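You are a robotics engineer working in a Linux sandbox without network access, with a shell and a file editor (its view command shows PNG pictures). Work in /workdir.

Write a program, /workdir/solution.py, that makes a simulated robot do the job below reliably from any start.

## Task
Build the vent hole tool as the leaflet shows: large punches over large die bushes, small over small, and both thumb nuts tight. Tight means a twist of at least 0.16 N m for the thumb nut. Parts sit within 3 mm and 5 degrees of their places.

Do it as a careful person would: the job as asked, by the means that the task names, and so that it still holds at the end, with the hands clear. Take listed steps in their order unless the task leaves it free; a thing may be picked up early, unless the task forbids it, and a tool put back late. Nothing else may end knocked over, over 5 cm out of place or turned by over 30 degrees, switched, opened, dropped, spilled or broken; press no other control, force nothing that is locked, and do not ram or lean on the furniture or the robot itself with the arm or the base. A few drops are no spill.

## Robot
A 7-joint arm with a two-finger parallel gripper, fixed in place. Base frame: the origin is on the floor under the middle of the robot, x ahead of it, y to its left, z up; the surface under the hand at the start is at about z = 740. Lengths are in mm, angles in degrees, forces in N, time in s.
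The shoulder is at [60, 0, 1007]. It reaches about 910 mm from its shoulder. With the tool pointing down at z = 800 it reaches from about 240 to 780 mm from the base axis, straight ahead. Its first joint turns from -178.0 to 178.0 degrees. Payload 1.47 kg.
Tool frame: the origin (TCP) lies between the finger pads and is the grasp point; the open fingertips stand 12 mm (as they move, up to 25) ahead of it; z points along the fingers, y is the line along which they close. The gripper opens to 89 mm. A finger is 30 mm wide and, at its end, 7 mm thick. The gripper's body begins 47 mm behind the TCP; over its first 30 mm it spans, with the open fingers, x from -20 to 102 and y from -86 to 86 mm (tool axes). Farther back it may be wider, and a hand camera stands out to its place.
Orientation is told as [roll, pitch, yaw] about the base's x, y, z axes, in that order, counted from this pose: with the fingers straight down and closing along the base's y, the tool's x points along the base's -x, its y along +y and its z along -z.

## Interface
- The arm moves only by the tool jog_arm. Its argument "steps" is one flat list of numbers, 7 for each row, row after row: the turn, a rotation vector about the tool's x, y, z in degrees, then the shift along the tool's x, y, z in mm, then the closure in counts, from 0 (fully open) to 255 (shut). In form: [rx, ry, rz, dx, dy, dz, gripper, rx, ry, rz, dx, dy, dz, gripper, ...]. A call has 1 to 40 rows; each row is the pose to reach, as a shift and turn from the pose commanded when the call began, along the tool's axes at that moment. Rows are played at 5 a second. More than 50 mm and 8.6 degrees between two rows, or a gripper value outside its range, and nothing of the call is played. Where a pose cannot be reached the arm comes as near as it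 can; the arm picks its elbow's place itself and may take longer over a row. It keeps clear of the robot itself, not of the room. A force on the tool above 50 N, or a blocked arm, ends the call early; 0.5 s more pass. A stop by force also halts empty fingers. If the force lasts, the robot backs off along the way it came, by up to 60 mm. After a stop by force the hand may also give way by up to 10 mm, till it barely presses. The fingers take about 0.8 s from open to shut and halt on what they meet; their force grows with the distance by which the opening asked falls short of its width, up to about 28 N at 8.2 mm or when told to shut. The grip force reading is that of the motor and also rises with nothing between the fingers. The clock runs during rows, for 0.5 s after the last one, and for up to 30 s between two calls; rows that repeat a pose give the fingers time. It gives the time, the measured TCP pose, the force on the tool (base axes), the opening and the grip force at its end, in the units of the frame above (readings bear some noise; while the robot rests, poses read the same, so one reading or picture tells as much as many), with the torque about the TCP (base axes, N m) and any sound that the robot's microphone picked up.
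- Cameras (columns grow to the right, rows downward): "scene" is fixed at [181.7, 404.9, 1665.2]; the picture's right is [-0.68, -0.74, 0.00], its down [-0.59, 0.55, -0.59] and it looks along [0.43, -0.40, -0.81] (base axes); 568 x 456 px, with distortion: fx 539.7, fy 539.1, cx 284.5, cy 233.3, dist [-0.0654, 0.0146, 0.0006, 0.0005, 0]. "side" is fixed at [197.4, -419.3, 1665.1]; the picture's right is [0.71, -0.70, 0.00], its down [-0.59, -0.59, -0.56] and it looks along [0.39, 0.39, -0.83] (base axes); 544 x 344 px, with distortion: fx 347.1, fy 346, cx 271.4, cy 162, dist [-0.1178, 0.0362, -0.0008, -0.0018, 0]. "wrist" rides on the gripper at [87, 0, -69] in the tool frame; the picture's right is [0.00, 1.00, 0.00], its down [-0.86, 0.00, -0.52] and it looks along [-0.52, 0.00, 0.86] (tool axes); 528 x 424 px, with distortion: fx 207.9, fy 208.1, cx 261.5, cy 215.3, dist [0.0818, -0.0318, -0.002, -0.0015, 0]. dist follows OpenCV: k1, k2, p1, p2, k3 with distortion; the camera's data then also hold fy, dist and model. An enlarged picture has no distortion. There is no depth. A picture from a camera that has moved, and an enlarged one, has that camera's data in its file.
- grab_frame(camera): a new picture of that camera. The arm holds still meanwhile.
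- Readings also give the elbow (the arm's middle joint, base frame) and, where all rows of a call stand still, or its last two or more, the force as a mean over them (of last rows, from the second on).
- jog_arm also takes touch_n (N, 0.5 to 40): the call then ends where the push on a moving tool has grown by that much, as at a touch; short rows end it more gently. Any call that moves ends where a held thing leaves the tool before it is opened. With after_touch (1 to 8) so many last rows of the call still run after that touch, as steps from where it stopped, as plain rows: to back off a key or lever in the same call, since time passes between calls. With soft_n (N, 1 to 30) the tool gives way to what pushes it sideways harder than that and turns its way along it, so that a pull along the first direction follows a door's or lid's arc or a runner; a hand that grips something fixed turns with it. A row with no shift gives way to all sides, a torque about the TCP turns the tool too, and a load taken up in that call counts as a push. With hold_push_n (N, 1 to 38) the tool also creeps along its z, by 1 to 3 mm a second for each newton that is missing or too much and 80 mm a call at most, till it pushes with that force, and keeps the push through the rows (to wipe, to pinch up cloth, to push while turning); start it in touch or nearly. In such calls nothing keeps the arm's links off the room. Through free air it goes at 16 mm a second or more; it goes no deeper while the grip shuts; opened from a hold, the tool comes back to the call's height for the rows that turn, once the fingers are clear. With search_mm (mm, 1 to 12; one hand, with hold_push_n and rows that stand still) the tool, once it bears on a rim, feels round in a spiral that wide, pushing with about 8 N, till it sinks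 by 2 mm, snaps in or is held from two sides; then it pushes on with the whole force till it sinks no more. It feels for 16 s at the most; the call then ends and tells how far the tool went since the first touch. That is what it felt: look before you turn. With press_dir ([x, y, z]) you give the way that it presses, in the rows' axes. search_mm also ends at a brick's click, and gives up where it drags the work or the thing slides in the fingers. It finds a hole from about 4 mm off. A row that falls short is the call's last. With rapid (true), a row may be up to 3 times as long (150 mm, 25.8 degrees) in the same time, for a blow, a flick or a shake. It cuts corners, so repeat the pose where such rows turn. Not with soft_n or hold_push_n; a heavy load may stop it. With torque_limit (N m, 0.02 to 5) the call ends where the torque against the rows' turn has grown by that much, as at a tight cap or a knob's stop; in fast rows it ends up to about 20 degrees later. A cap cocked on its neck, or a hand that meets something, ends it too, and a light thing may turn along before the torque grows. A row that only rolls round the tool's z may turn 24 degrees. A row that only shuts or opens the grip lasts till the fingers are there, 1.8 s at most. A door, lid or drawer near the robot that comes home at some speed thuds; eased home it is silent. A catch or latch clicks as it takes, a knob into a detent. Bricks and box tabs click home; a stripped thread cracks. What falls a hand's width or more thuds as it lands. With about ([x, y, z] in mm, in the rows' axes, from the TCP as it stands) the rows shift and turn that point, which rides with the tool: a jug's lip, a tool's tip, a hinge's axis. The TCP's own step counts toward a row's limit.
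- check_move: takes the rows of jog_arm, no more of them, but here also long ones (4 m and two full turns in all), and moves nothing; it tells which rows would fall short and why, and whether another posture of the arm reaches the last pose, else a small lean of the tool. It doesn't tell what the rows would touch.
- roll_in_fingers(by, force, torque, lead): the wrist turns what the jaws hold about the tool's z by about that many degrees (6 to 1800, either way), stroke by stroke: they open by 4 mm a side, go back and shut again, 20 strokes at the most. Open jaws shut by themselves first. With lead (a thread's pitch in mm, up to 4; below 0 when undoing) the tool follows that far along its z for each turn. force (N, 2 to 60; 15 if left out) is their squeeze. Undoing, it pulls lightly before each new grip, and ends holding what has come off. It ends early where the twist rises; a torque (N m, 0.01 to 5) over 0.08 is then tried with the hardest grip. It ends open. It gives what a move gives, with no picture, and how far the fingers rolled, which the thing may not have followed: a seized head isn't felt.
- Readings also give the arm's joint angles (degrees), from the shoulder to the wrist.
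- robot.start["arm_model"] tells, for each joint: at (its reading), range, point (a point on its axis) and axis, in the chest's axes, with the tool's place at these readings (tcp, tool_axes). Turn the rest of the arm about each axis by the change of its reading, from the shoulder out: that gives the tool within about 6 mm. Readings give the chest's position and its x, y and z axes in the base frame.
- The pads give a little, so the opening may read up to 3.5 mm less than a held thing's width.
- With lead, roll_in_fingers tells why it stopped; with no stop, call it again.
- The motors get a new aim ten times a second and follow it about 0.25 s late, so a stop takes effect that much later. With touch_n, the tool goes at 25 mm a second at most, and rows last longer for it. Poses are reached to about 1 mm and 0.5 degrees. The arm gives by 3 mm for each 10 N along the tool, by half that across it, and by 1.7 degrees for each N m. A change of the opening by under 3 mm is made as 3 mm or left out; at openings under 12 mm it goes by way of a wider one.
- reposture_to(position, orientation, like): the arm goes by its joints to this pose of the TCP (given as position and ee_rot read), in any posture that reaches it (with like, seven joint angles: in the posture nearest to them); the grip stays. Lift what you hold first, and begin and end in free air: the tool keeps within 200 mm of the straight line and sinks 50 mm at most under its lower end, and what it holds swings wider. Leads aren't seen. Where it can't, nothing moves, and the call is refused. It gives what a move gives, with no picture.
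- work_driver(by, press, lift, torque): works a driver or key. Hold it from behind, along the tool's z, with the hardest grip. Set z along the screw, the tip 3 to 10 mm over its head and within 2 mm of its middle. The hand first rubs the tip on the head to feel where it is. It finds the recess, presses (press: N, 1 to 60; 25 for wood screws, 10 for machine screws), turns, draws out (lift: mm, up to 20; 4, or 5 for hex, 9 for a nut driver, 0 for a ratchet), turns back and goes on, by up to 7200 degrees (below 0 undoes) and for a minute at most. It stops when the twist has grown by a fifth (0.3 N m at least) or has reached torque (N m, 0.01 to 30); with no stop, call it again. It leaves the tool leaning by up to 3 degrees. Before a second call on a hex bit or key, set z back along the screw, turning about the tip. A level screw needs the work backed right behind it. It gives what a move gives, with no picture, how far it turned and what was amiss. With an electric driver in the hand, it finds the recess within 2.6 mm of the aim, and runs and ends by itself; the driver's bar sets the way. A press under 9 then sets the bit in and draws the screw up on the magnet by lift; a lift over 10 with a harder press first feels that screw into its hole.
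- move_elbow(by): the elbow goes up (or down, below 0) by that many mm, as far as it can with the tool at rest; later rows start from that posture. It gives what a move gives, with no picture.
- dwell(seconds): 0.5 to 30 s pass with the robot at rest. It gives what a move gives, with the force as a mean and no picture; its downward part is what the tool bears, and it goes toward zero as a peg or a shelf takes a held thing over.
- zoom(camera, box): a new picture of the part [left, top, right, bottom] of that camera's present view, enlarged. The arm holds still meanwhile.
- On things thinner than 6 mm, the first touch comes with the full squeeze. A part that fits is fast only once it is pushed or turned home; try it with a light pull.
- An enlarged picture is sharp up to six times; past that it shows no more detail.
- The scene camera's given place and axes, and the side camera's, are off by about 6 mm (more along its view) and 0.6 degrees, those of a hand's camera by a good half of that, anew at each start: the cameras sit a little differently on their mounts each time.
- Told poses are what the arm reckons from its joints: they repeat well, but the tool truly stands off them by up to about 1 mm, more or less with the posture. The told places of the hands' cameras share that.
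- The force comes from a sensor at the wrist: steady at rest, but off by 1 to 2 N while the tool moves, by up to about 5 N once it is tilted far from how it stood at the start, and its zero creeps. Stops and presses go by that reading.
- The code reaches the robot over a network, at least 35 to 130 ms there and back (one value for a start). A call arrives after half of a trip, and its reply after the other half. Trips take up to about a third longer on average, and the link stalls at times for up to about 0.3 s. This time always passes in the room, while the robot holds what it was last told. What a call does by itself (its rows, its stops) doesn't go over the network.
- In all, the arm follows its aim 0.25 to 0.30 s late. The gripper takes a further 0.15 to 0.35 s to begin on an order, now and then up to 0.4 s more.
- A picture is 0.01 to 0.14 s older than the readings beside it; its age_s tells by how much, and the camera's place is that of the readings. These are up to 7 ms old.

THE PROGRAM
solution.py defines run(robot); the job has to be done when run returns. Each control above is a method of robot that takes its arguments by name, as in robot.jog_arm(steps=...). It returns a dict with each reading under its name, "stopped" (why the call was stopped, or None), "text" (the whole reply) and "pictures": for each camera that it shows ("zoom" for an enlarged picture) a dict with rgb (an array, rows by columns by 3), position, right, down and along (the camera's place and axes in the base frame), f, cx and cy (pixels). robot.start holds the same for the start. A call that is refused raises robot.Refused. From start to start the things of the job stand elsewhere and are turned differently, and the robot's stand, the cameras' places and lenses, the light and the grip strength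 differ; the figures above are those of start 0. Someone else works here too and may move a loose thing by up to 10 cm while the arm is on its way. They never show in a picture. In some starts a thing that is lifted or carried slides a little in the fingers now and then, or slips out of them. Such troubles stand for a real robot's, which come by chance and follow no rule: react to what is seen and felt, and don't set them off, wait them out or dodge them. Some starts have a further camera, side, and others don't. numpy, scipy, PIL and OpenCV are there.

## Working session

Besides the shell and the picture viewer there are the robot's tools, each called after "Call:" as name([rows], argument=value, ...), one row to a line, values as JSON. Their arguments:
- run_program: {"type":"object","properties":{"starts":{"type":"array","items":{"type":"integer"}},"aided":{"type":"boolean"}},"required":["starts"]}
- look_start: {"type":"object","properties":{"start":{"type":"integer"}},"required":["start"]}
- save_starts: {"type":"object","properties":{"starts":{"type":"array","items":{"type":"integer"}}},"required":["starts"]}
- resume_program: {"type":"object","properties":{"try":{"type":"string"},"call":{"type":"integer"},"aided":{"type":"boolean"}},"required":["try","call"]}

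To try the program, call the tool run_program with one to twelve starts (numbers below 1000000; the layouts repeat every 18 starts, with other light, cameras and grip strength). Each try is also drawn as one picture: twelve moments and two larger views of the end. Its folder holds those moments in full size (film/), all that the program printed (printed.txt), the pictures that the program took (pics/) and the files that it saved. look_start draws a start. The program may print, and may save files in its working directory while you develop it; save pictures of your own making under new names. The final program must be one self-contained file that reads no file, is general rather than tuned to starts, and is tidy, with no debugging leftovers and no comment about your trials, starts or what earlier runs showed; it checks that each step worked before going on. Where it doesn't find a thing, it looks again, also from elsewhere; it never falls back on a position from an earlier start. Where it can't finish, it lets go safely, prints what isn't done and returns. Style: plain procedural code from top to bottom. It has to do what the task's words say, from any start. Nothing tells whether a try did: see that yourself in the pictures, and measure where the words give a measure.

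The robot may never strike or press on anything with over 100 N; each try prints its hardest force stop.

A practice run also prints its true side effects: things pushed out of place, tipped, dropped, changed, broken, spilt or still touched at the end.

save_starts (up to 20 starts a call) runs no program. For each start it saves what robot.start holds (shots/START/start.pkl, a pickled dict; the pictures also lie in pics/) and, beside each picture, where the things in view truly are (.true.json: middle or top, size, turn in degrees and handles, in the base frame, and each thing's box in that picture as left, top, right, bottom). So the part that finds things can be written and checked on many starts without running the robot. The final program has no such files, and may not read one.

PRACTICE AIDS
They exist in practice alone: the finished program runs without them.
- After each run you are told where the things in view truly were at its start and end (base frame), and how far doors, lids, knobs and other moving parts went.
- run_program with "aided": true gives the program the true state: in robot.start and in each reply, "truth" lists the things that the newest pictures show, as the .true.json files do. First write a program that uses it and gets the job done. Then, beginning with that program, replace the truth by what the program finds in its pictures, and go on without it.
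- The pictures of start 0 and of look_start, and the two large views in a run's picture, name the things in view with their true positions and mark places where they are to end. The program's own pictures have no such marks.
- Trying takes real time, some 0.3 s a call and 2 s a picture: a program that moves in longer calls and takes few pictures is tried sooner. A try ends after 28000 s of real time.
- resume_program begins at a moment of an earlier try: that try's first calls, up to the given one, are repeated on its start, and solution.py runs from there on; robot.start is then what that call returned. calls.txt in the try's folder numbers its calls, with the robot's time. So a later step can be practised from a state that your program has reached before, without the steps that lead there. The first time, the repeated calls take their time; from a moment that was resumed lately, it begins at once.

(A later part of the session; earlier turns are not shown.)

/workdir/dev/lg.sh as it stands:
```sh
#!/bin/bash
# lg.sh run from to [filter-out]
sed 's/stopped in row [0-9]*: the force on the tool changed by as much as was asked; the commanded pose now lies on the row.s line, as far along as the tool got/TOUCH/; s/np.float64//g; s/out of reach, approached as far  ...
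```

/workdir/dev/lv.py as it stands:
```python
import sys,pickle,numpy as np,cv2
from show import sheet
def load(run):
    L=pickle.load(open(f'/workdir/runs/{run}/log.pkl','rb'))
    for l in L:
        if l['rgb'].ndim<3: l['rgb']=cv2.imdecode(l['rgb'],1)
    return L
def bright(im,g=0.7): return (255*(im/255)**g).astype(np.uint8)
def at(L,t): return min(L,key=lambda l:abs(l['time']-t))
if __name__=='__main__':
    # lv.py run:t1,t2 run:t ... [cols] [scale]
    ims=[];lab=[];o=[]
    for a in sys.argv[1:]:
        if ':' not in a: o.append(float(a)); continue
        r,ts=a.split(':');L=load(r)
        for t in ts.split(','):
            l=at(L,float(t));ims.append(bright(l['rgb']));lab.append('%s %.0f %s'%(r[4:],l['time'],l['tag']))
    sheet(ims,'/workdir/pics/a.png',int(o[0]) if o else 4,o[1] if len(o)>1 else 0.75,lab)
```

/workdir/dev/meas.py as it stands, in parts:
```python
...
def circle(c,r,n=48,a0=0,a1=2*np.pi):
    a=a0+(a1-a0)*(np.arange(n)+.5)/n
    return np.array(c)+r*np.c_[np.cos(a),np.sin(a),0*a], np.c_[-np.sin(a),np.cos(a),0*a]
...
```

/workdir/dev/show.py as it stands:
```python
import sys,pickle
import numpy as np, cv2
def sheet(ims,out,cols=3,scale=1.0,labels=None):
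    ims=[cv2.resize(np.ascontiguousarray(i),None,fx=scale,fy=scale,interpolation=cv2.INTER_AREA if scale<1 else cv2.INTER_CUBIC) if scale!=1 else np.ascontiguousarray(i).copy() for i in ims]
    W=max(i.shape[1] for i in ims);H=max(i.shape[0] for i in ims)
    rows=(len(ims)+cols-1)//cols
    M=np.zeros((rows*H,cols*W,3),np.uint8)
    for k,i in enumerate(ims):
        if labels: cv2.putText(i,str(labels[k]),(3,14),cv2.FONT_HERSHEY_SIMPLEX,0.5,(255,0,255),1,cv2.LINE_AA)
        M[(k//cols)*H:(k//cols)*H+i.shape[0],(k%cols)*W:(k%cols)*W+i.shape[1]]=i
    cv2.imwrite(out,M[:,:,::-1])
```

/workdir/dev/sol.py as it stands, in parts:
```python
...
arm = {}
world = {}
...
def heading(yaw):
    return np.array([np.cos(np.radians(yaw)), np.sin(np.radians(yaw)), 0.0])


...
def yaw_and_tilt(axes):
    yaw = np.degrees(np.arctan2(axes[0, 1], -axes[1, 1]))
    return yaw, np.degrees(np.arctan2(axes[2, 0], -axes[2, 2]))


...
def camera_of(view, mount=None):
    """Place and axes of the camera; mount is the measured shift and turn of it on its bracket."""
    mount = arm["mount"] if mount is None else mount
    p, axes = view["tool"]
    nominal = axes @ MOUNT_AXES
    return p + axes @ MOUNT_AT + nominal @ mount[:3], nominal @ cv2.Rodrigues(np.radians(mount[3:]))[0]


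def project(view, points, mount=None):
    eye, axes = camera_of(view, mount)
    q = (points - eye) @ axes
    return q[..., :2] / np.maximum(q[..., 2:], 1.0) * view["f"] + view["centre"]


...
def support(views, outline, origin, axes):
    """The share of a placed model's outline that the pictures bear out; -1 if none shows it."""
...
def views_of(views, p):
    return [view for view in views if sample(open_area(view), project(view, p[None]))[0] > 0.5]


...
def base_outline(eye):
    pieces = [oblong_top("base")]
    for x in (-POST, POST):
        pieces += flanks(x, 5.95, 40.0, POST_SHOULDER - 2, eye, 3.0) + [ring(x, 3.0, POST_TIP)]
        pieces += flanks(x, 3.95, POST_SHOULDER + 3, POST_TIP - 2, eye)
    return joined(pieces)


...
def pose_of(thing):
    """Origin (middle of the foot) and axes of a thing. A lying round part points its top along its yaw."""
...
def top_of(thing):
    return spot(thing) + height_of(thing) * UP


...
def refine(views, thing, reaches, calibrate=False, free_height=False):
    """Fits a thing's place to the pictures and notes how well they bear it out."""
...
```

View /workdir/pics/a.png

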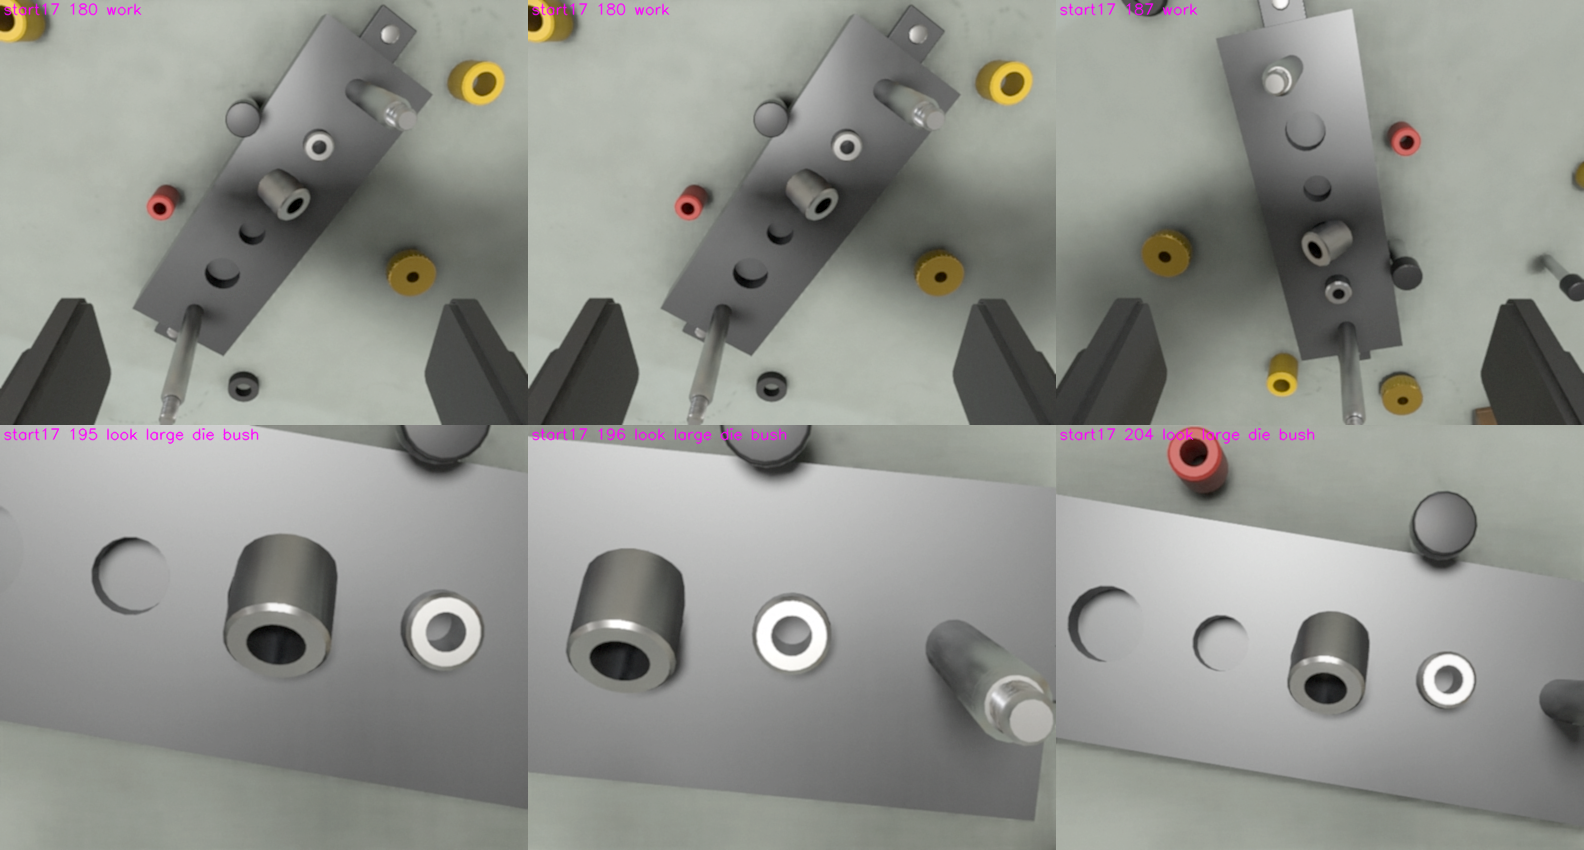

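```bash
cd /workdir; for s in 19; do echo == $s; W=170 dev/lg.sh 015_start$s 60 330 "in hand\|stock\|oblong\|leaflet" | head -60; done
```

```text
== 19
  60.3  look small die bush 567.0,383.0,740.0 y0.0 s0.55 -> ['small die bush 568.0,384.2,740.0 y0.0 s0.82', 'small punch 570.1,385.7,740.0 y0.0 s0.66']
  62.4  look small die bush 419.7,379.3,740.0 y0.0 s0.54 -> ['large die bush 421.4,376.5,740.0 y0.0 s0.85', 'large punch 422.5,378.5,740.0 y0.0 s0.71']
  62.4 seek large punch [' 679.0,-139.3,740.0 y0.0 s0.53', ' 552.5,-297.7,740.0 y0.0 s0.50', ' 945.5,240.5,740.0 y24.0 LYING s0.36', ' 315.5,-668.5,740.0 y348.0 LYING s0.
  69.9  look large punch 679.0,-139.3,740.0 y0.0 s0.53 -> ['large punch 678.3,-139.9,740.0 y0.0 s0.95', 'small punch 680.1,-138.9,740.0 y0.0 s0.43']
  72.0  look large punch 552.5,-297.7,740.0 y0.0 s0.50 -> ['large punch 551.2,-297.9,740.0 y0.0 s0.94', 'small punch 553.0,-297.1,740.0 y0.0 s0.41']
  72.0 seek small punch [' 673.0,-193.2,740.0 y0.0 s0.40', ' 612.5,272.0,740.0 y96.0 LYING s0.37', ' 641.0,-419.5,740.0 y276.0 LYING s0.37', ' 692.0,603.2,740.0 y0.0 s0.3
  77.6  look small punch 673.0,-193.2,740.0 y0.0 s0.40 -> ['small punch 673.0,-193.8,740.0 y0.0 s0.96', 'large punch 670.9,-196.1,740.0 y0.0 s0.32']
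  77.6 STEP 0 small die bush try 1 call 47
  81.4  look small die bush 568.0,384.2,740.0 y0.0 s0.82 -> ['small die bush 568.1,383.7,740.0 y0.0 s0.83', 'small punch 570.3,384.8,740.0 y0.0 s0.69']
  85.0  hover room 6.0 cost 0.0 turn 0 tilt 0 slide 0 z 14.0 True [-0.32  0.22  0.  ] yaw 0.0 s0.76
  89.0  taken gap 15.6 force 28.1 err [ 0.55 -0.01  0.49]
  96.0 INJECT small die bush 13/26 [560.1 -76.5 904.6]
  96.0  FALL [560.1 -76.5 904.6]
  96.0 STEP 0 small die bush try 2 call 59
 135.4 seek large die bush [' 668.7,-48.5,746.7 y0.0 s0.47', ' 560.0,-37.5,762.0 y36.0 LYING s0.37', ' 667.2,-48.4,750.1 y0.0 s0.39', ' 667.0,-48.5,750.6 y0.0 s0.38', ' 4
 143.0  look large die bush 560.0,-37.5,762.0 y36.0 LYING s0.37 -> ['large die bush 560.0,-37.5,762.0 y44.0 LYING s0.47']
 143.0 seek small die bush [' 677.6,-139.6,740.0 y0.0 s0.50', ' 668.1,-49.8,750.3 y0.0 s0.36', ' 421.4,375.8,740.0 y0.0 s0.50', ' 667.5,-50.1,751.0 y0.0 s0.35', ' 562.0,-
 149.6  look small punch 677.6,-139.6,740.0 y0.0 s0.50 -> ['large punch 678.2,-139.7,740.0 y0.0 s0.96', 'small punch 680.5,-139.2,740.0 y0.0 s0.44']
 153.4  look small die bush 421.4,375.8,740.0 y0.0 s0.50 -> ['large die bush 421.8,376.6,740.0 y0.0 s0.84', 'large punch 423.4,378.2,740.0 y0.0 s0.66']
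 156.6  look small die bush 562.0,-66.7,752.8 y0.0 s0.30 -> ['small die bush 561.1,-64.0,752.8 y0.0 s0.18']
 159.8  look small die bush 353.0,-469.0,740.0 y36.0 LYING s0.44 -> ['small die bush 366.5,-464.0,740.0 y12.0 LYING s0.39']
 159.8 seek small punch [' 674.0,-194.4,740.0 y0.0 s0.44', ' 653.0,80.0,740.0 y0.0 LYING s0.33', ' 641.0,-262.0,740.0 y84.0 LYING s0.33', ' 641.0,-349.0,740.0 y84.0 LYING
 169.3  look small punch 674.0,-194.4,740.0 y0.0 s0.44 -> ['small punch 673.0,-193.8,740.0 y0.0 s0.96', 'large punch 670.1,-194.6,740.0 y0.0 s0.31']
 169.3 STEP 0 small die bush try 3 call 103
 171.4  look large die bush 560.0,-37.5,762.0 y44.0 LYING s0.47 -> ['large die bush 556.0,-33.0,762.0 y44.0 LYING s0.47']
 175.8  blind room 1.7 cost 0.0 turn 50 tilt 55 slide -16 z 23.7 False
 180.7  missed, gap 15.6
 184.3 STEP 0 small die bush try 4 call 113
 188.4  upright [-5.0, -11.8, -0.6, 120.6, 0.1, 50.2, -0.1]
 223.1 seek small die bush [' 559.0,-34.5,762.0 y36.0 LYING s0.51', ' 723.5,-57.3,740.0 y0.0 s0.52', ' 679.4,-140.5,740.0 y0.0 s0.49', ' 667.9,-49.8,750.2 y0.0 s0.36', ' 
 230.3  look small die bush 559.0,-34.5,762.0 y36.0 LYING s0.51 -> ['small die bush 559.0,-35.5,762.0 y40.0 LYING s0.65']
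 232.6  look small die bush 723.5,-57.3,740.0 y0.0 s0.52 -> ['small die bush 723.1,-56.9,740.0 y0.0 s0.78', 'small punch 725.1,-56.6,740.0 y0.0 s0.67']
 232.6 seek large punch [' 673.5,-194.2,740.0 y0.0 s0.51', ' 679.4,-140.5,740.0 y0.0 s0.49', ' 648.5,80.0,740.0 y180.0 LYING s0.29', ' 812.0,-242.5,740.0 y156.0 LYING s0.
 239.7  look small punch 673.5,-194.2,740.0 y0.0 s0.51 -> ['small punch 672.7,-193.9,740.0 y0.0 s0.96', 'large punch 671.6,-195.7,740.0 y0.0 s0.32']
 241.2  look large punch 679.4,-140.5,740.0 y0.0 s0.49 -> ['large punch 678.1,-139.8,740.0 y0.0 s0.95', 'small punch 680.3,-139.2,740.0 y0.0 s0.41']
 241.2 STEP 0 small die bush try 5 call 154
 243.2  look small die bush 559.0,-35.5,762.0 y40.0 LYING s0.65 -> ['small die bush 559.0,-35.5,762.0 y40.0 LYING s0.63']
 247.3  blind room 1.6 cost 0.0 turn 46 tilt 55 slide -16 z 23.7 False
 251.6  taken gap 15.6 force 28.2 err [ 0.08 -0.12  0.27]
 259.1  held [-2.56] s0.11 [-1.99  2.76] s0.20 gap 15.6 force 27.9
 262.8  set down small die bush 434.9,-107.5,740.0 y134.0 s0.00 [-0.01  0.23 -0.46] tilt -35
 266.3 STEP 0 small die bush try 6 call 169
 270.0  look small die bush 434.9,-107.5,740.0 y134.0 s1.00 -> ['small die bush 428.6,-103.2,740.0 y134.0 s0.25', 'small punch 429.0,-102.7,740.0 y134.0 s0.69']
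 270.0 STEP 0 small die bush try 7 call 172
 306.0 seek large die bush [' 678.2,-140.5,740.0 y0.0 s0.52', ' 668.7,-48.5,746.9 y0.0 s0.44', ' 420.3,376.8,740.0 y0.0 s0.55', ' 427.9,-99.1,740.0 y0.0 s0.40', ' 667.2,-
 313.4  look small punch 678.2,-140.5,740.0 y0.0 s0.52 -> ['large punch 677.8,-139.9,740.0 y0.0 s0.95', 'small punch 680.0,-139.3,740.0 y0.0 s0.42']
 317.1  look large die bush 420.3,376.8,740.0 y0.0 s0.55 -> ['large die bush 421.2,376.8,740.0 y0.0 s0.85', 'large punch 422.7,378.5,740.0 y0.0 s0.68']
 317.1 seek small die bush [' 669.3,-47.7,748.1 y0.0 s0.41', ' 427.9,-99.1,740.0 y0.0 s0.40', ' 667.6,-50.0,750.5 y0.0 s0.36', ' 558.5,77.0,740.0 y168.0 LYING s0.29', ' 5
 325.2  look small die bush 427.9,-99.1,740.0 y0.0 s0.40 -> ['small die bush 425.5,-101.9,740.0 y0.0 s0.89', 'small punch 427.3,-103.6,740.0 y0.0 s0.75']
 325.2 seek small punch [' 674.3,-194.5,740.0 y0.0 s0.46', ' 566.6,-76.8,760.5 y0.0 s0.32', ' 629.0,99.5,740.0 y276.0 LYING s0.38', ' 623.0,159.5,740.0 y276.0 LYING s0.33
```

```bash
cd /workdir; for s in 21 28; do echo == $s; W=170 dev/lg.sh 015_start$s 100 330 "in hand\|stock\|oblong\|leaflet\|lined\|hover room\|taken" | head -36; done
```

```text
== 21
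 117.5 seek small die bush [' 559.9,-36.2,761.8 y0.0 s0.85', ' 559.9,-36.2,761.8 y0.0 s0.85', ' 559.9,-36.3,761.8 y0.0 s0.85', ' 559.9,-37.9,755.7 y0.0 s0.44', ' 560.1,-3
 125.0  look small die bush 559.9,-36.2,761.8 y0.0 s0.85 -> ['small die bush 559.5,-36.7,761.8 y0.0 s0.89']
 125.0 STEP 0 small die bush try 3 call 83
 126.1  look small die bush 559.5,-36.7,761.8 y0.0 s0.89 -> ['small die bush 559.5,-36.7,761.8 y0.0 s0.90']
 140.6  held [0.01] s0.81 [ 0.02 -0.24] s0.81 gap 15.9 force 27.7
 144.5  set down small die bush 683.9,-87.7,740.0 y172.0 s0.00 [-0.35  0.35 -0.34] tilt -0
 148.3 STEP 0 small die bush try 4 call 100
 151.0  look small die bush 683.9,-87.7,740.0 y172.0 s1.00 -> ['small die bush 683.6,-87.5,740.0 y172.0 s0.83', 'small punch 684.9,-88.1,740.0 y172.0 s0.74']
 163.9    stop: stopped in row 16: the held thing left the tool; the commanded pose is now the measured one [-0.17  0.17 16.7 ] [-0.1, -0.2, 0.1]
 163.9  FALL [559.7 -50.1 829.7]
 163.9 STEP 0 small die bush try 5 call 112
 204.6 seek small die bush [' 561.9,-47.7,762.0 y84.0 LYING s0.49', ' 562.4,-17.0,752.4 y0.0 s0.25', ' 905.0,-298.0,740.0 y156.0 LYING s0.40', ' 562.7,-16.8,752.5 y0.0 s0
 212.4  look small die bush 561.9,-47.7,762.0 y84.0 LYING s0.49 -> ['small die bush 560.4,-48.7,762.0 y92.0 LYING s0.55']
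 212.4 STEP 0 small die bush try 6 call 146
 213.6  look small die bush 560.4,-48.7,762.0 y92.0 LYING s0.55 -> ['small die bush 559.4,-48.7,762.0 y92.0 LYING s0.55']
 220.4  blind room 4.5 cost 6.9 turn 98 tilt 0 slide 0 z 26.7 False
 230.9  held [0.75] s0.09 [  2.57 -12.63] s0.12 gap 15.3 force 28.0
 233.7  set down small die bush 701.5,-67.4,740.0 y24.0 LYING s0.00 [0.61 0.26 7.4 ] tilt 0
 237.4 STEP 0 small die bush try 7 call 161
 240.6  look small die bush 701.5,-67.4,740.0 y24.0 LYING s1.00 -> ['small die bush 692.5,-67.4,740.0 y24.0 LYING s0.68']
 244.2  blind room 6.0 cost 6.0 turn 30 tilt 0 slide 0 z 1.7 False
 251.2  held [0.03] s0.83 [-0.02  0.27] s0.83 gap 15.9 force 27.8
 254.9  set down small die bush 701.5,-67.4,740.0 y24.0 LYING s0.00 [0.3  0.11 0.1 ] tilt 0
 258.7 STEP 0 small die bush try 8 call 177
 261.9  look small die bush 701.5,-67.4,740.0 y24.0 LYING s1.00 -> ['small die bush 701.0,-66.9,740.0 y24.0 LYING s0.72']
 268.7  blind room 2.9 cost 1.0 turn -149 tilt -34 slide 16 z 1.7 False
 279.4  held [0.29] s0.81 [0.51 0.55] s0.83 gap 15.9 force 28.1
 283.4  set down small die bush 718.4,-46.0,740.0 y116.0 s0.00 [ 0.2  -0.35 -0.48] tilt 56
 287.2 STEP 0 small die bush try 9 call 193
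 290.9  look small die bush 718.4,-46.0,740.0 y116.0 s1.00 -> ['small die bush 718.7,-46.2,740.0 y116.0 s0.84', 'small punch 720.3,-46.1,740.0 y116.0 s0.74']
 307.1 INJECT small die bush 16/26 [560.1 -50.4 864.9]
 307.1  FALL [560.1 -50.4 864.9]
 307.1 STEP 0 small die bush try 10 call 206
== 28
 105.8  look large punch 326.0,-424.0,740.0 y348.0 LYING s0.34 -> ['large punch 326.0,-424.0,740.0 y348.0 LYING s0.00']
 110.5  look large punch 809.0,-8.5,740.0 y180.0 LYING s0.31 -> ['large punch 811.5,-11.0,740.0 y168.0 LYING s0.35', 'large punch 800.5,4.5,740.0 y272.0 LYING s0.33']
 110.5 seek small punch [' 456.5,821.0,740.0 y168.0 LYING s0.35', ' 738.5,518.0,740.0 y60.0 LYING s0.33', ' 222.5,519.5,740.0 y264.0 LYING s0.33', ' 683.0,-181.0,740.0 y2
 119.5    stop: out of reach [  93.57 -212.82    3.26] [0.8, 0.6, 0.4]
 119.5  look small punch 456.5,821.0,740.0 y168.0 LYING s0.35 -> ['small punch 456.5,821.0,740.0 y168.0 LYING s0.00']
 121.4    stop: out of reach [-153.94   48.58   -3.7 ] [0.7, 0.8, -0.1]
 121.4  look small punch 738.5,518.0,740.0 y60.0 LYING s0.33 -> ['small punch 738.5,518.0,740.0 y60.0 LYING s0.00']
 125.7  look small punch 222.5,519.5,740.0 y264.0 LYING s0.33 -> ['small punch 223.0,529.5,740.0 y96.0 LYING s0.36']
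 131.1  look small punch 683.0,-181.0,740.0 y288.0 LYING s0.32 -> ['small punch 682.5,-177.0,740.0 y288.0 LYING s0.37']
 134.4  look small punch 452.0,-425.5,740.0 y348.0 LYING s0.32 -> ['small punch 450.5,-430.5,740.0 y352.0 LYING s0.28']
 134.4    travel short 79.05355398546492 0.0 (array([ 422.54, -393.52,  898.5 ]), (-47.346587534000214), (33.0)) (array([194.89, 510.46, 898.5 ]), (75.19775079221098), (3
 138.3    stop: out of reach [ 138.71 -547.46    0.8 ] [0.1, 0.0, 0.4]
 138.3  look small punch 206.0,552.5,740.0 y180.0 LYING s0.40 -> ['small punch 206.0,552.5,740.0 y180.0 LYING s0.00']
 138.3 STEP 0 small die bush try 1 call 76
 138.3    travel short 53.885481868116756 0.0 (array([333.6, -37. , 899.3]), (0.991658047033698), (32.80015894480604)) (array([458.11, 390.78, 911.14]), (44.4674891377151
 143.3  look small die bush 474.5,406.9,740.0 y0.0 s0.80 -> ['small die bush 477.8,404.7,740.0 y0.0 s0.80', 'small punch 479.3,405.5,740.0 y0.0 s0.75']
 157.0  held [-0.02] s0.55 [ 0.08 -2.09] s0.64 gap 15.6 force 21.8
 160.1   down 0 [ 0.73  0.23 11.3 ] [0.2, 0.1, 0.3]
 161.9   down 1 [ 1.    0.42 11.19] [0.5, 0.2, 0.5]
 165.5   down 2 [ 1.34  1.72 11.2 ] [-0.2, -0.1, -0.1]
 169.1   down 3 [ 0.39 -0.6  11.2 ] [0.3, -0.4, 0.4]
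 172.8   down 4 [-0.43  0.74 10.8 ] [-0.3, -0.3, 0.4]
 176.4   down 5 [ 0.97  0.14 10.9 ] [-0.5, -0.3, 0.6]
 180.0   down 6 [-0.23  2.44 10.7 ] [-0.3, -0.3, 0.5]
 183.7   down 7 [ 0.77 -1.36 10.6 ] [-0.2, -0.4, 0.6]
 187.2   down 8 [-1.03 -0.46 10.5 ] [-0.4, -0.3, 0.6]
 190.8   down 9 [ 1.99  1.3  10.6 ] [-0.1, -0.1, 0.6]
 194.5  held [1.38] s0.64 [ 1.55 -1.99] s0.70 gap 15.3 force 21.7
 194.5  SLID [1.38]
 195.7  held [-0.01] s0.66 [ 0.23 -1.97] s0.71 gap 15.3 force 21.7
 198.8   down 0 [ 0.29  0.3  10.48] [-0.1, -0.4, 0.5]
 200.4   down 1 [ 0.57  0.64 10.48] [-0.2, -0.2, 0.7]
 204.0   down 2 [ 0.45  1.49 10.38] [-0.3, 0.1, 0.6]
 207.6   down 3 [ 0.25 -0.41 10.18] [-0.1, 0.0, 0.4]
 211.3   down 4 [-0.39  0.68 10.17] [0.2, 0.1, 0.4]
 214.8   down 5 [ 1.03  0.03 10.08] [-0.6, 0.0, 0.7]
```

```bash
cd /workdir; W=330 dev/lg.sh 015_start28 0 104 "xxx" | head -30; cd dev; python3 lv.py 015_start28:5,7,9,11,13,143.3,147,157 4 0.75
```

```text
  16.2 oblong base [(557, 204, 90, 0.45), (557, 204, 270, 0.35), (606, 463, 82, 0.1), (605, 465, 262, 0.09), (553, 234, 98, 0.08), (554, 234, 278, 0.09)]
  16.2 leaflet [(788, 200, 91, 0.67), (788, 200, 91, 0.67), (788, 200, 91, 0.66), (789, 201, 90, 0.71)] [0.62 0.62 0.62 0.5 ]
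  39.5 base base 559.7,199.7,740.7 y88.9 s0.61 [ 4.29  1.79 -1.75  0.38 -0.09  0.81]
  39.5 oblong rack [(698, -93, 99, 0.59), (698, -93, 279, 0.47), (704, -137, 99, 0.23), (705, -139, 279, 0.32), (691, -50, 97, 0.22), (691, -48, 277, 0.32)]
  39.5 oblong punch guide [(610, 463, 81, 0.42), (610, 463, 261, 0.4), (620, 529, 81, 0.3), (620, 531, 261, 0.27), (600, 399, 81, 0.21), (600, 398, 261, 0.22)]
  39.5 oblong striker bar [(719, 430, 65, 0.65), (719, 430, 245, 0.65), (701, 436, 258, 0.19)]
  39.5 leaflet [(793, 197, 90, 0.64), (793, 197, 90, 0.64), (793, 197, 90, 0.64), (792, 195, 89, 0.66)] [0.59 0.59 0.59 0.57]
  39.5 seek large die bush [' 475.0,408.0,740.0 y0.0 s0.54', ' 619.5,600.8,740.0 y0.0 s0.53', ' 511.5,184.4,740.0 y0.0 s0.44', ' 951.5,-311.5,740.0 y96.0 LYING s0.38', ' 440.0,825.5,740.0 y0.0 LYING s0.35', ' 621.5,603.5,740.0 y24.0 LYING s0.35']
  60.8  look small die bush 475.0,408.0,740.0 y0.0 s0.54 -> ['small die bush 474.5,406.9,740.0 y0.0 s0.80', 'small punch 476.5,407.7,740.0 y0.0 s0.72']
  63.2  look small die bush 619.5,600.8,740.0 y0.0 s0.53 -> ['large die bush 615.5,602.9,740.0 y0.0 s0.77', 'large punch 617.4,604.1,740.0 y0.0 s0.71']
  63.2 seek large spring sleeve [' 700.1,195.0,740.0 y0.0 s0.54', ' 392.1,-82.7,740.0 y0.0 s0.51', ' 216.5,545.0,740.0 y0.0 LYING s0.38', ' 216.5,518.0,740.0 y0.0 LYING s0.35', ' 398.0,-76.0,740.0 y84.0 LYING s0.30', ' 524.0,-224.5,740.0 y12.0 LYING s0.28']
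  68.6  collar -0.00
  68.6  look thumb nut 700.1,195.0,740.0 y0.0 s0.54 -> ['thumb nut 700.8,195.7,740.0 y0.0 s0.97', 'large spring sleeve 699.4,193.2,740.0 y0.0 s0.16']
  71.8  collar 0.00
  71.8  look thumb nut 392.1,-82.7,740.0 y0.0 s0.51 -> ['thumb nut 387.7,-86.7,740.0 y0.0 s0.96', 'large spring sleeve 388.8,-90.7,740.0 y0.0 s0.17']
  76.7  look large spring sleeve 216.5,545.0,740.0 y0.0 LYING s0.38 -> ['large spring sleeve 216.5,545.0,740.0 y0.0 LYING s0.00']
  78.1  look large spring sleeve 216.5,518.0,740.0 y0.0 LYING s0.35 -> ['large spring sleeve 212.0,515.5,740.0 y0.0 LYING s0.42']
  78.1    travel short 19.962882078405187 0.0 (array([203.92, 476.38, 906.5 ]), (73.18919672924312), (33.0)) (array([ 484.86, -205.56,  906.5 ]), (-25.819378144949557), (33.0))
  83.1  look large spring sleeve 524.0,-224.5,740.0 y12.0 LYING s0.28 -> ['large spring sleeve 520.0,-215.0,740.0 y144.0 LYING s0.53']
  83.1 seek large punch [' 529.9,-110.2,740.0 y0.0 s0.44', ' 511.5,184.4,740.0 y0.0 s0.44', ' 206.0,549.5,740.0 y180.0 LYING s0.36', ' 453.5,821.0,740.0 y168.0 LYING s0.34', ' 326.0,-424.0,740.0 y348.0 LYING s0.34', ' 809.0,-8.5,740.0 y180.0 LYING s0.31']
  88.9  look small punch 529.9,-110.2,740.0 y0.0 s0.44 -> ['small punch 528.7,-112.8,740.0 y0.0 s0.94', 'large punch 525.8,-113.8,740.0 y0.0 s0.36']
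  91.5  look buffer ring 511.5,184.4,740.0 y0.0 s0.44 -> ['buffer ring 512.8,181.9,740.0 y0.0 s0.72', 'large die bush 514.1,182.5,740.0 y0.0 s0.71']
  94.7  look large punch 206.0,549.5,740.0 y180.0 LYING s0.36 -> ['large punch 206.0,549.5,740.0 y180.0 LYING s0.00']
  97.9  look large punch 453.5,821.0,740.0 y168.0 LYING s0.34 -> ['large punch 471.5,827.0,740.0 y0.0 LYING s0.26']
  97.9    travel short 53.341193043107694 0.0 (array([426.2 , 764.04, 895.04]), (64.39190060860139), (41.0)) (array([ 302.89, -387.17,  902.5 ]), (-57.89754652559818), (33.0))
```

View /workdir/pics/a.png

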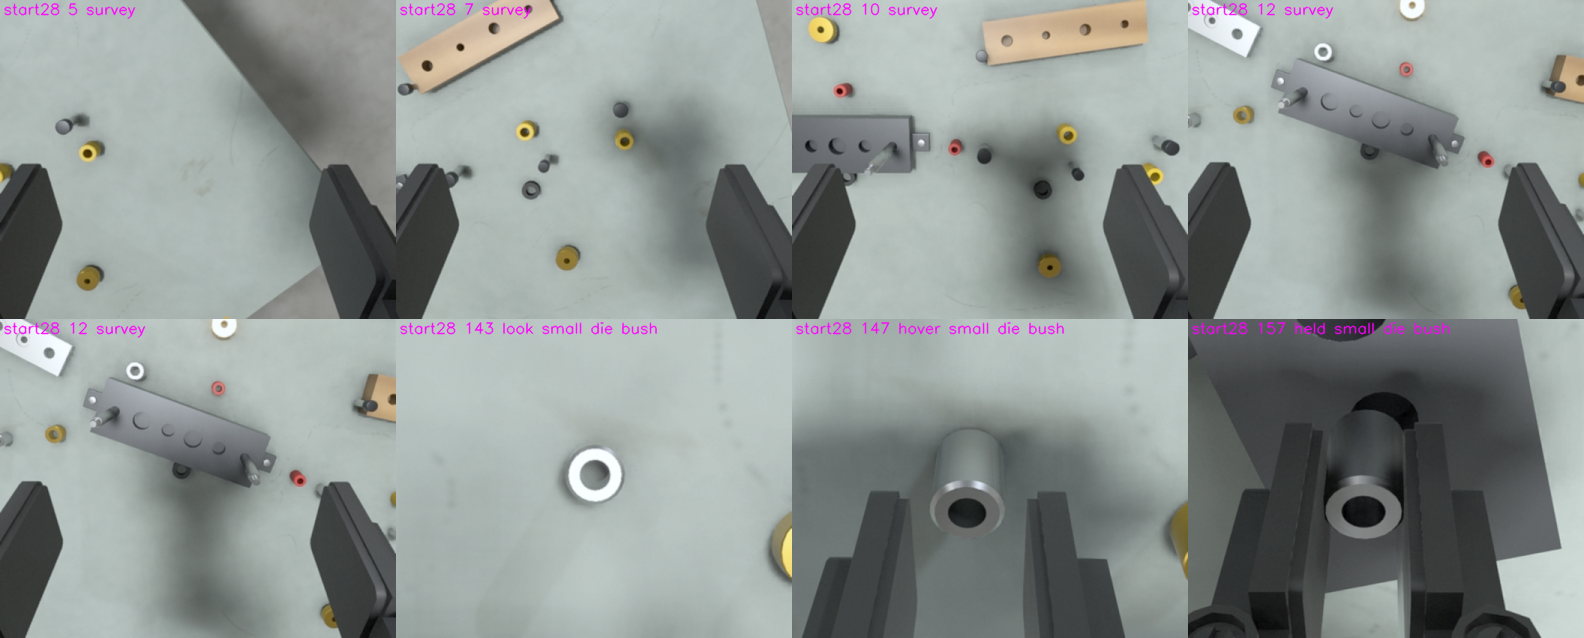

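```bash
cd /workdir; for d in runs/013_start* runs/015_start*; do echo -n "$d "; grep " base base" $d/dbg.txt | cut -c1-120; done; cat > dev/t13.py <<'EOF'
import sol,sys; from sol import *
from lv import load,bright; from show import sheet
run=sys.argv[1]
L=[l for l in load(run) if l['tag']=='calib']
import glob
a,w=pickle.load(open(sorted(glob.glob(f'../runs/{run}/state*.pkl'))[0],'rb')); arm.update(a); world.update(w)
ims=[]
for v in L:
    o,A=pose_of(world['base']); pts,_=base_outline((camera_of(v)[0]-o)@A)
    im=cv2.resize(bright(v['rgb']),None,fx=1.5,fy=1.5)
    for u in project(v,o+pts@A.T): cv2.circle(im,tuple(np.int32(np.round((u+0.5)*1.5-0.5))),1,(255,0,0),-1)
    ims.append(im); print(v['time'],v['tool'][0],np.round(yaw_and_tilt(v['tool'][1]),1),v['joints'],'%.2f'%support([v],base_outline,o,A))
sheet(ims,'/workdir/pics/a.png',3,0.7,['']*len(ims))
EOF
cd dev; python3 t13.py 015_start28
```

```text
runs/013_start11   40.7 base base 609.7,49.6,740.1 y89.9 s0.68 [-2.34 -1.06 -2.08 -0.01 -0.29 -0.29]
runs/013_start12   44.0 base base 559.7,-0.4,739.8 y90.0 s0.64 [-2.82  1.15  4.78 -0.06 -0.04  0.02]
runs/013_start13   42.3 base base 560.2,-0.8,740.1 y90.0 s0.63 [-3.73  1.42 -3.92 -0.03  0.03 -0.23]
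runs/013_start14   39.9 base base 559.9,99.8,739.4 y90.0 s0.65 [-1.37 -1.96  0.81 -0.06  0.24  0.03]
runs/013_start16   41.8 base base 610.0,-0.2,739.7 y89.8 s0.64 [-2.25  3.49  3.55 -0.01 -0.05  0.06]
runs/013_start17   40.5 base base 559.9,99.7,739.9 y90.2 s0.63 [-1.31 -2.24 -0.7  -0.34 -0.17 -0.25]
runs/013_start18   43.1 base base 610.0,50.3,740.5 y90.5 s0.65 [-2.28 -0.87  1.56 -0.4  -0.04 -0.3 ]
runs/013_start22   43.1 base base 560.2,-0.9,740.1 y89.8 s0.65 [ 4.35  2.56 -1.41 -0.07  0.06  0.01]
runs/013_start26   41.5 base base 559.9,300.3,739.9 y89.8 s0.64 [ 1.28 -2.75  3.97  0.03  0.19  0.53]
runs/013_start33   40.1 base base 559.9,0.1,739.1 y89.8 s0.63 [-0.99  0.55  2.52 -0.19  0.08  0.1 ]
runs/013_start6   41.3 base base 560.3,99.0,739.8 y89.9 s0.64 [ 2.7   0.8  -1.76 -0.01 -0.11  0.05]
runs/013_start9   41.8 base base 560.1,199.6,740.4 y89.9 s0.65 [ 1.88 -1.13  1.07 -0.17 -0.02 -0.29]
runs/015_start11   38.8 base base 609.8,49.6,740.4 y89.9 s0.67 [-2.37 -1.1  -2.24 -0.03 -0.28 -0.2 ]
runs/015_start17   39.3 base base 559.9,99.7,740.2 y90.2 s0.63 [-1.08 -1.87 -1.07 -0.28 -0.24 -0.28]
runs/015_start19   38.3 base base 560.0,-49.5,740.4 y89.4 s0.64 [ 0.13 -1.45  3.16 -0.27  0.07  0.54]
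runs/015_start20   42.5 base base 609.3,-100.3,739.6 y89.7 s0.61 [ 1.97  1.65 -1.03  0.6   0.41  0.19]
runs/015_start21   42.0 base base 559.9,0.3,739.9 y89.9 s0.67 [ 2.43  1.05 -0.55 -0.35  0.36  0.22]
runs/015_start23   39.3 base base 560.6,-50.5,740.4 y89.9 s0.67 [ 1.5   2.46 -1.35 -0.33 -0.12  0.43]
runs/015_start25   41.4 base base 610.1,49.6,739.5 y90.0 s0.65 [-0.97 -2.12 -1.27 -0.15 -0.    0.23]
runs/015_start28   39.5 base base 559.7,199.7,740.7 y88.9 s0.61 [ 4.29  1.79 -1.75  0.38 -0.09  0.81]
runs/015_start30   43.2 base base 559.8,0.2,740.3 y89.9 s0.69 [-2.83 -2.61 -2.45  0.24  0.36  0.11]
runs/015_start31   40.0 base base 560.0,0.1,739.7 y89.8 s0.66 [ 4.41 -3.87 -6.41  0.02 -0.16 -0.01]
runs/015_start6   39.2 base base 560.2,99.0,739.9 y89.9 s0.66 [ 2.52  0.95 -1.89  0.02 -0.08  0.12]
runs/015_start9   40.4 base base 560.2,199.7,740.4 y89.7 s0.65 [ 2.2  -1.07  0.91 -0.13 -0.09 -0.15]
26.7 [557.2 203.5 899.5] [-89.6   0.2] [0.5, 18.0, 24.1, 107.2, -8.8, 56.7, 118.0] 0.63
28.6 [557.  228.1 980.1] [-89.6  26.7] [19.2, 27.9, 20.6, 79.6, -30.1, 92.0, 132.4] 0.59
32.7 [ 521.9  189.2 1018.2] [22.2 31.1] [20.4, -15.1, 1.9, 136.7, 0.9, 27.4, -0.7] 0.57
34.5 [588.4 216.7 938.9] [22.3  5.1] [20.1, 16.9, 2.4, 101.5, -0.7, 56.6, 0.4] 0.69
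37.6 [556.9 179.  980.1] [90.1 26.9] [3.8, 7.0, 6.3, 110.4, 29.7, 61.1, -94.3] 0.61
39.5 [556.8 203.8 900. ] [90.3  0.1] [16.1, 16.6, 6.7, 107.3, -2.2, 56.4, -66.5] 0.55
```

View /workdir/pics/a.png

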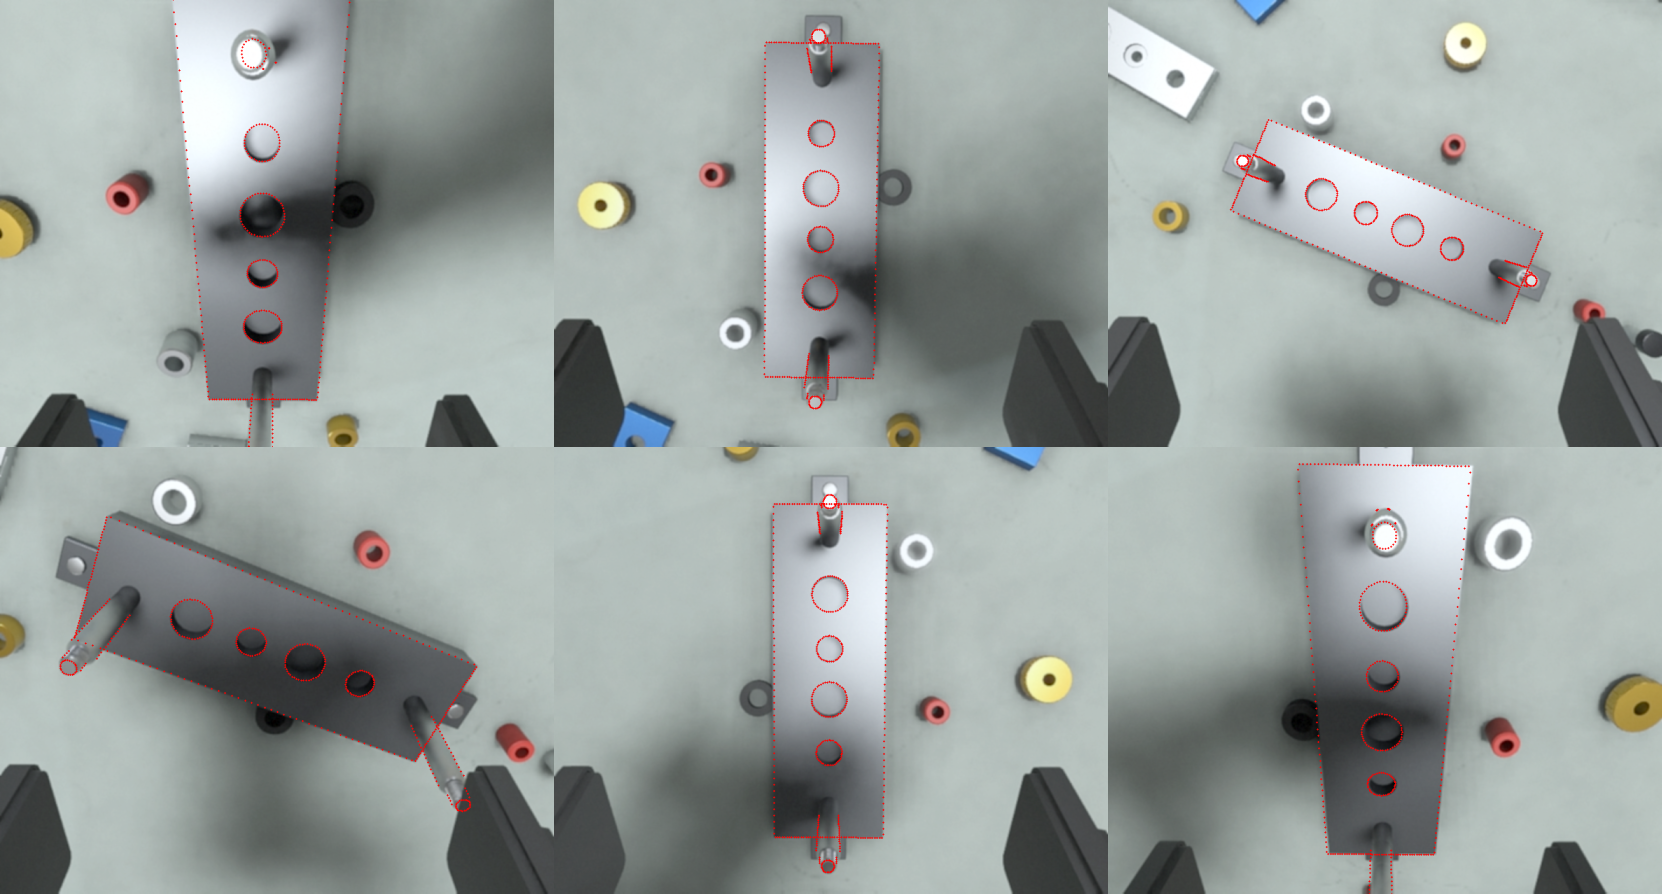

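```bash
cd /workdir/dev; nproc; cat > t14.py <<'EOF'
import sol,sys,glob; from sol import *
from lv import load
from multiprocessing import Pool
def one(run):
    cv2.setNumThreads(1)
    LL=load(run); L=[l for l in LL if l['tag']=='calib']; S=[l for l in LL if l['tag']=='survey'][:18]
    a,w=pickle.load(open(sorted(glob.glob(f'../runs/{run}/state*.pkl'))[0],'rb')); arm.update(a); world.update(w)
    b=world['base']; b['inverted']=False
    out='%s y%.2f %s |'%(run,b['yaw'],arm['mount'][3:])
    S=[v for v in S if any(len(views_of([v],top_of(b)+k*heading(b['yaw']))) for k in (-50,50))]
    m0=arm['mount'].copy()
    for views in (L,L+S):
        arm['mount']=m0.copy(); t=dict(b)
        refine(views,t,(4.0,2.5,1.5,1.5,0.8,0.8,0.5),calibrate=True,free_height=True)
        out+=' n%d %.1f %.1f %.1f y%.2f %s s%.2f|'%(len(views),t['x'],t['y'],t['z'],t['yaw'],arm['mount'][3:],t['support'])
    return out
runs=[d.split('/')[-1] for d in sorted(glob.glob('../runs/01[35]_start*'))]
with Pool(4) as p:
    for o in p.imap(one,runs): print(o)
EOF
python3 t14.py
```

```text
2
013_start11 y89.89 [-0.01 -0.29 -0.29] | n6 609.7 49.6 740.2 y89.90 [-0.02 -0.29 -0.3 ] s0.68| n9 609.7 49.6 740.0 y89.96 [-0.06 -0.27 -0.36] s0.67|
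013_start12 y90.03 [-0.06 -0.04  0.02] | n6 559.7 -0.4 739.8 y90.03 [-0.06 -0.04  0.01] s0.64| n9 559.7 -0.4 739.7 y90.03 [-0.08  0.01  0.04] s0.65|
013_start13 y90.00 [-0.03  0.03 -0.23] | n6 560.2 -0.8 740.1 y89.99 [-0.03  0.03 -0.22] s0.64| n9 560.2 -0.8 740.1 y89.96 [-0.04  0.03 -0.19] s0.63|
013_start14 y89.97 [-0.06  0.24  0.03] | n6 559.9 99.8 739.4 y89.96 [-0.06  0.24  0.03] s0.65| n8 559.9 99.8 739.3 y89.96 [-0.12  0.21  0.01] s0.66|
013_start16 y89.81 [-0.01 -0.05  0.06] | n6 610.0 -0.2 739.7 y89.81 [-0.01 -0.05  0.06] s0.64| n9 610.0 -0.2 739.6 y89.97 [-0.06 -0.03 -0.1 ] s0.64|
013_start17 y90.20 [-0.34 -0.17 -0.25] | n6 559.9 99.7 739.9 y90.22 [-0.34 -0.17 -0.27] s0.63| n8 559.9 99.7 739.9 y89.88 [-0.31 -0.26  0.06] s0.63|
013_start18 y90.46 [-0.4  -0.04 -0.3 ] | n6 610.0 50.3 740.6 y90.44 [-0.39 -0.04 -0.28] s0.64| n9 609.9 50.3 740.7 y90.04 [-0.33 -0.2   0.06] s0.64|
013_start22 y89.84 [-0.07  0.06  0.01] | n6 560.2 -0.9 740.1 y89.85 [-0.07  0.06 -0.  ] s0.65| n9 560.2 -0.9 740.3 y89.88 [ 0.01  0.04 -0.04] s0.65|
013_start26 y89.85 [0.03 0.19 0.53] | n6 559.9 300.3 739.9 y89.85 [0.03 0.19 0.53] s0.64| n11 559.9 300.2 740.0 y89.88 [0.08 0.18 0.49] s0.64|
013_start33 y89.84 [-0.19  0.08  0.1 ] | n6 559.9 0.1 739.2 y89.84 [-0.19  0.07  0.1 ] s0.63| n9 559.9 0.0 739.1 y90.02 [-0.25  0.11 -0.08] s0.64|
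013_start6 y89.92 [-0.01 -0.11  0.05] | n6 560.3 99.0 739.8 y89.93 [-0.01 -0.11  0.04] s0.64| n9 560.3 99.0 739.7 y89.94 [-0.05 -0.13  0.03] s0.65|
013_start9 y89.88 [-0.17 -0.02 -0.29] | n6 560.1 199.6 740.4 y89.88 [-0.17 -0.02 -0.29] s0.65| n9 560.1 199.5 740.3 y89.96 [-0.18 -0.07 -0.4 ] s0.65|
015_start11 y89.85 [-0.03 -0.28 -0.2 ] | n6 609.8 49.6 740.4 y89.86 [-0.03 -0.28 -0.21] s0.67| n9 609.8 49.6 740.2 y90.01 [-0.07 -0.27 -0.38] s0.67|
015_start17 y90.21 [-0.28 -0.24 -0.28] | n6 559.9 99.7 740.2 y90.22 [-0.29 -0.24 -0.29] s0.63| n8 559.9 99.7 740.2 y89.99 [-0.29 -0.29 -0.04] s0.64|
015_start19 y89.39 [-0.27  0.07  0.54] | n6 560.0 -49.5 740.3 y89.39 [-0.38  0.08  0.55] s0.63| n9 560.1 -49.6 740.6 y90.02 [-0.18  0.26 -0.06] s0.63|
015_start20 y89.65 [0.6  0.41 0.19] | n6 609.3 -100.3 739.6 y89.65 [0.59 0.41 0.2 ] s0.61| n9 609.3 -100.3 739.7 y89.97 [ 0.62  0.47 -0.13] s0.61|
015_start21 y89.92 [-0.35  0.36  0.22] | n6 559.9 0.3 739.9 y89.92 [-0.35  0.37  0.22] s0.67| n9 560.0 0.3 739.7 y89.95 [-0.41  0.37  0.19] s0.67|
015_start23 y89.92 [-0.33 -0.12  0.43] | n6 560.6 -50.5 740.4 y89.92 [-0.33 -0.12  0.43] s0.67| n8 560.6 -50.5 740.5 y89.88 [-0.29 -0.12  0.47] s0.68|
015_start25 y90.01 [-0.15 -0.    0.23] | n6 610.1 49.6 739.5 y90.01 [-0.15 -0.    0.23] s0.65| n9 610.1 49.6 739.7 y89.90 [-0.07 -0.    0.33] s0.64|
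015_start28 y88.95 [ 0.38 -0.09  0.81] | n6 559.7 199.7 740.7 y88.96 [ 0.38 -0.09  0.8 ] s0.61| n9 559.7 199.9 741.1 y89.94 [ 0.52  0.19 -0.11] s0.57|
015_start30 y89.91 [0.24 0.36 0.11] | n6 559.8 0.2 740.3 y89.91 [0.24 0.36 0.11] s0.70| n9 559.8 0.2 740.5 y90.06 [ 0.35  0.36 -0.04] s0.69|
015_start31 y89.77 [ 0.02 -0.16 -0.01] | n6 560.0 0.1 739.7 y89.77 [ 0.03 -0.16 -0.01] s0.66| n9 560.0 0.1 739.6 y90.00 [ 0.01 -0.16 -0.27] s0.65|
015_start6 y89.88 [ 0.02 -0.08  0.12] | n6 560.2 99.0 739.9 y89.89 [ 0.02 -0.08  0.11] s0.66| n9 560.2 99.0 739.7 y89.83 [-0.02 -0.1   0.17] s0.67|
015_start9 y89.75 [-0.13 -0.09 -0.15] | n6 560.2 199.7 740.4 y89.74 [-0.12 -0.09 -0.14] s0.65| n9 560.2 199.7 740.2 y89.97 [-0.18 -0.04 -0.37] s0.65|
```

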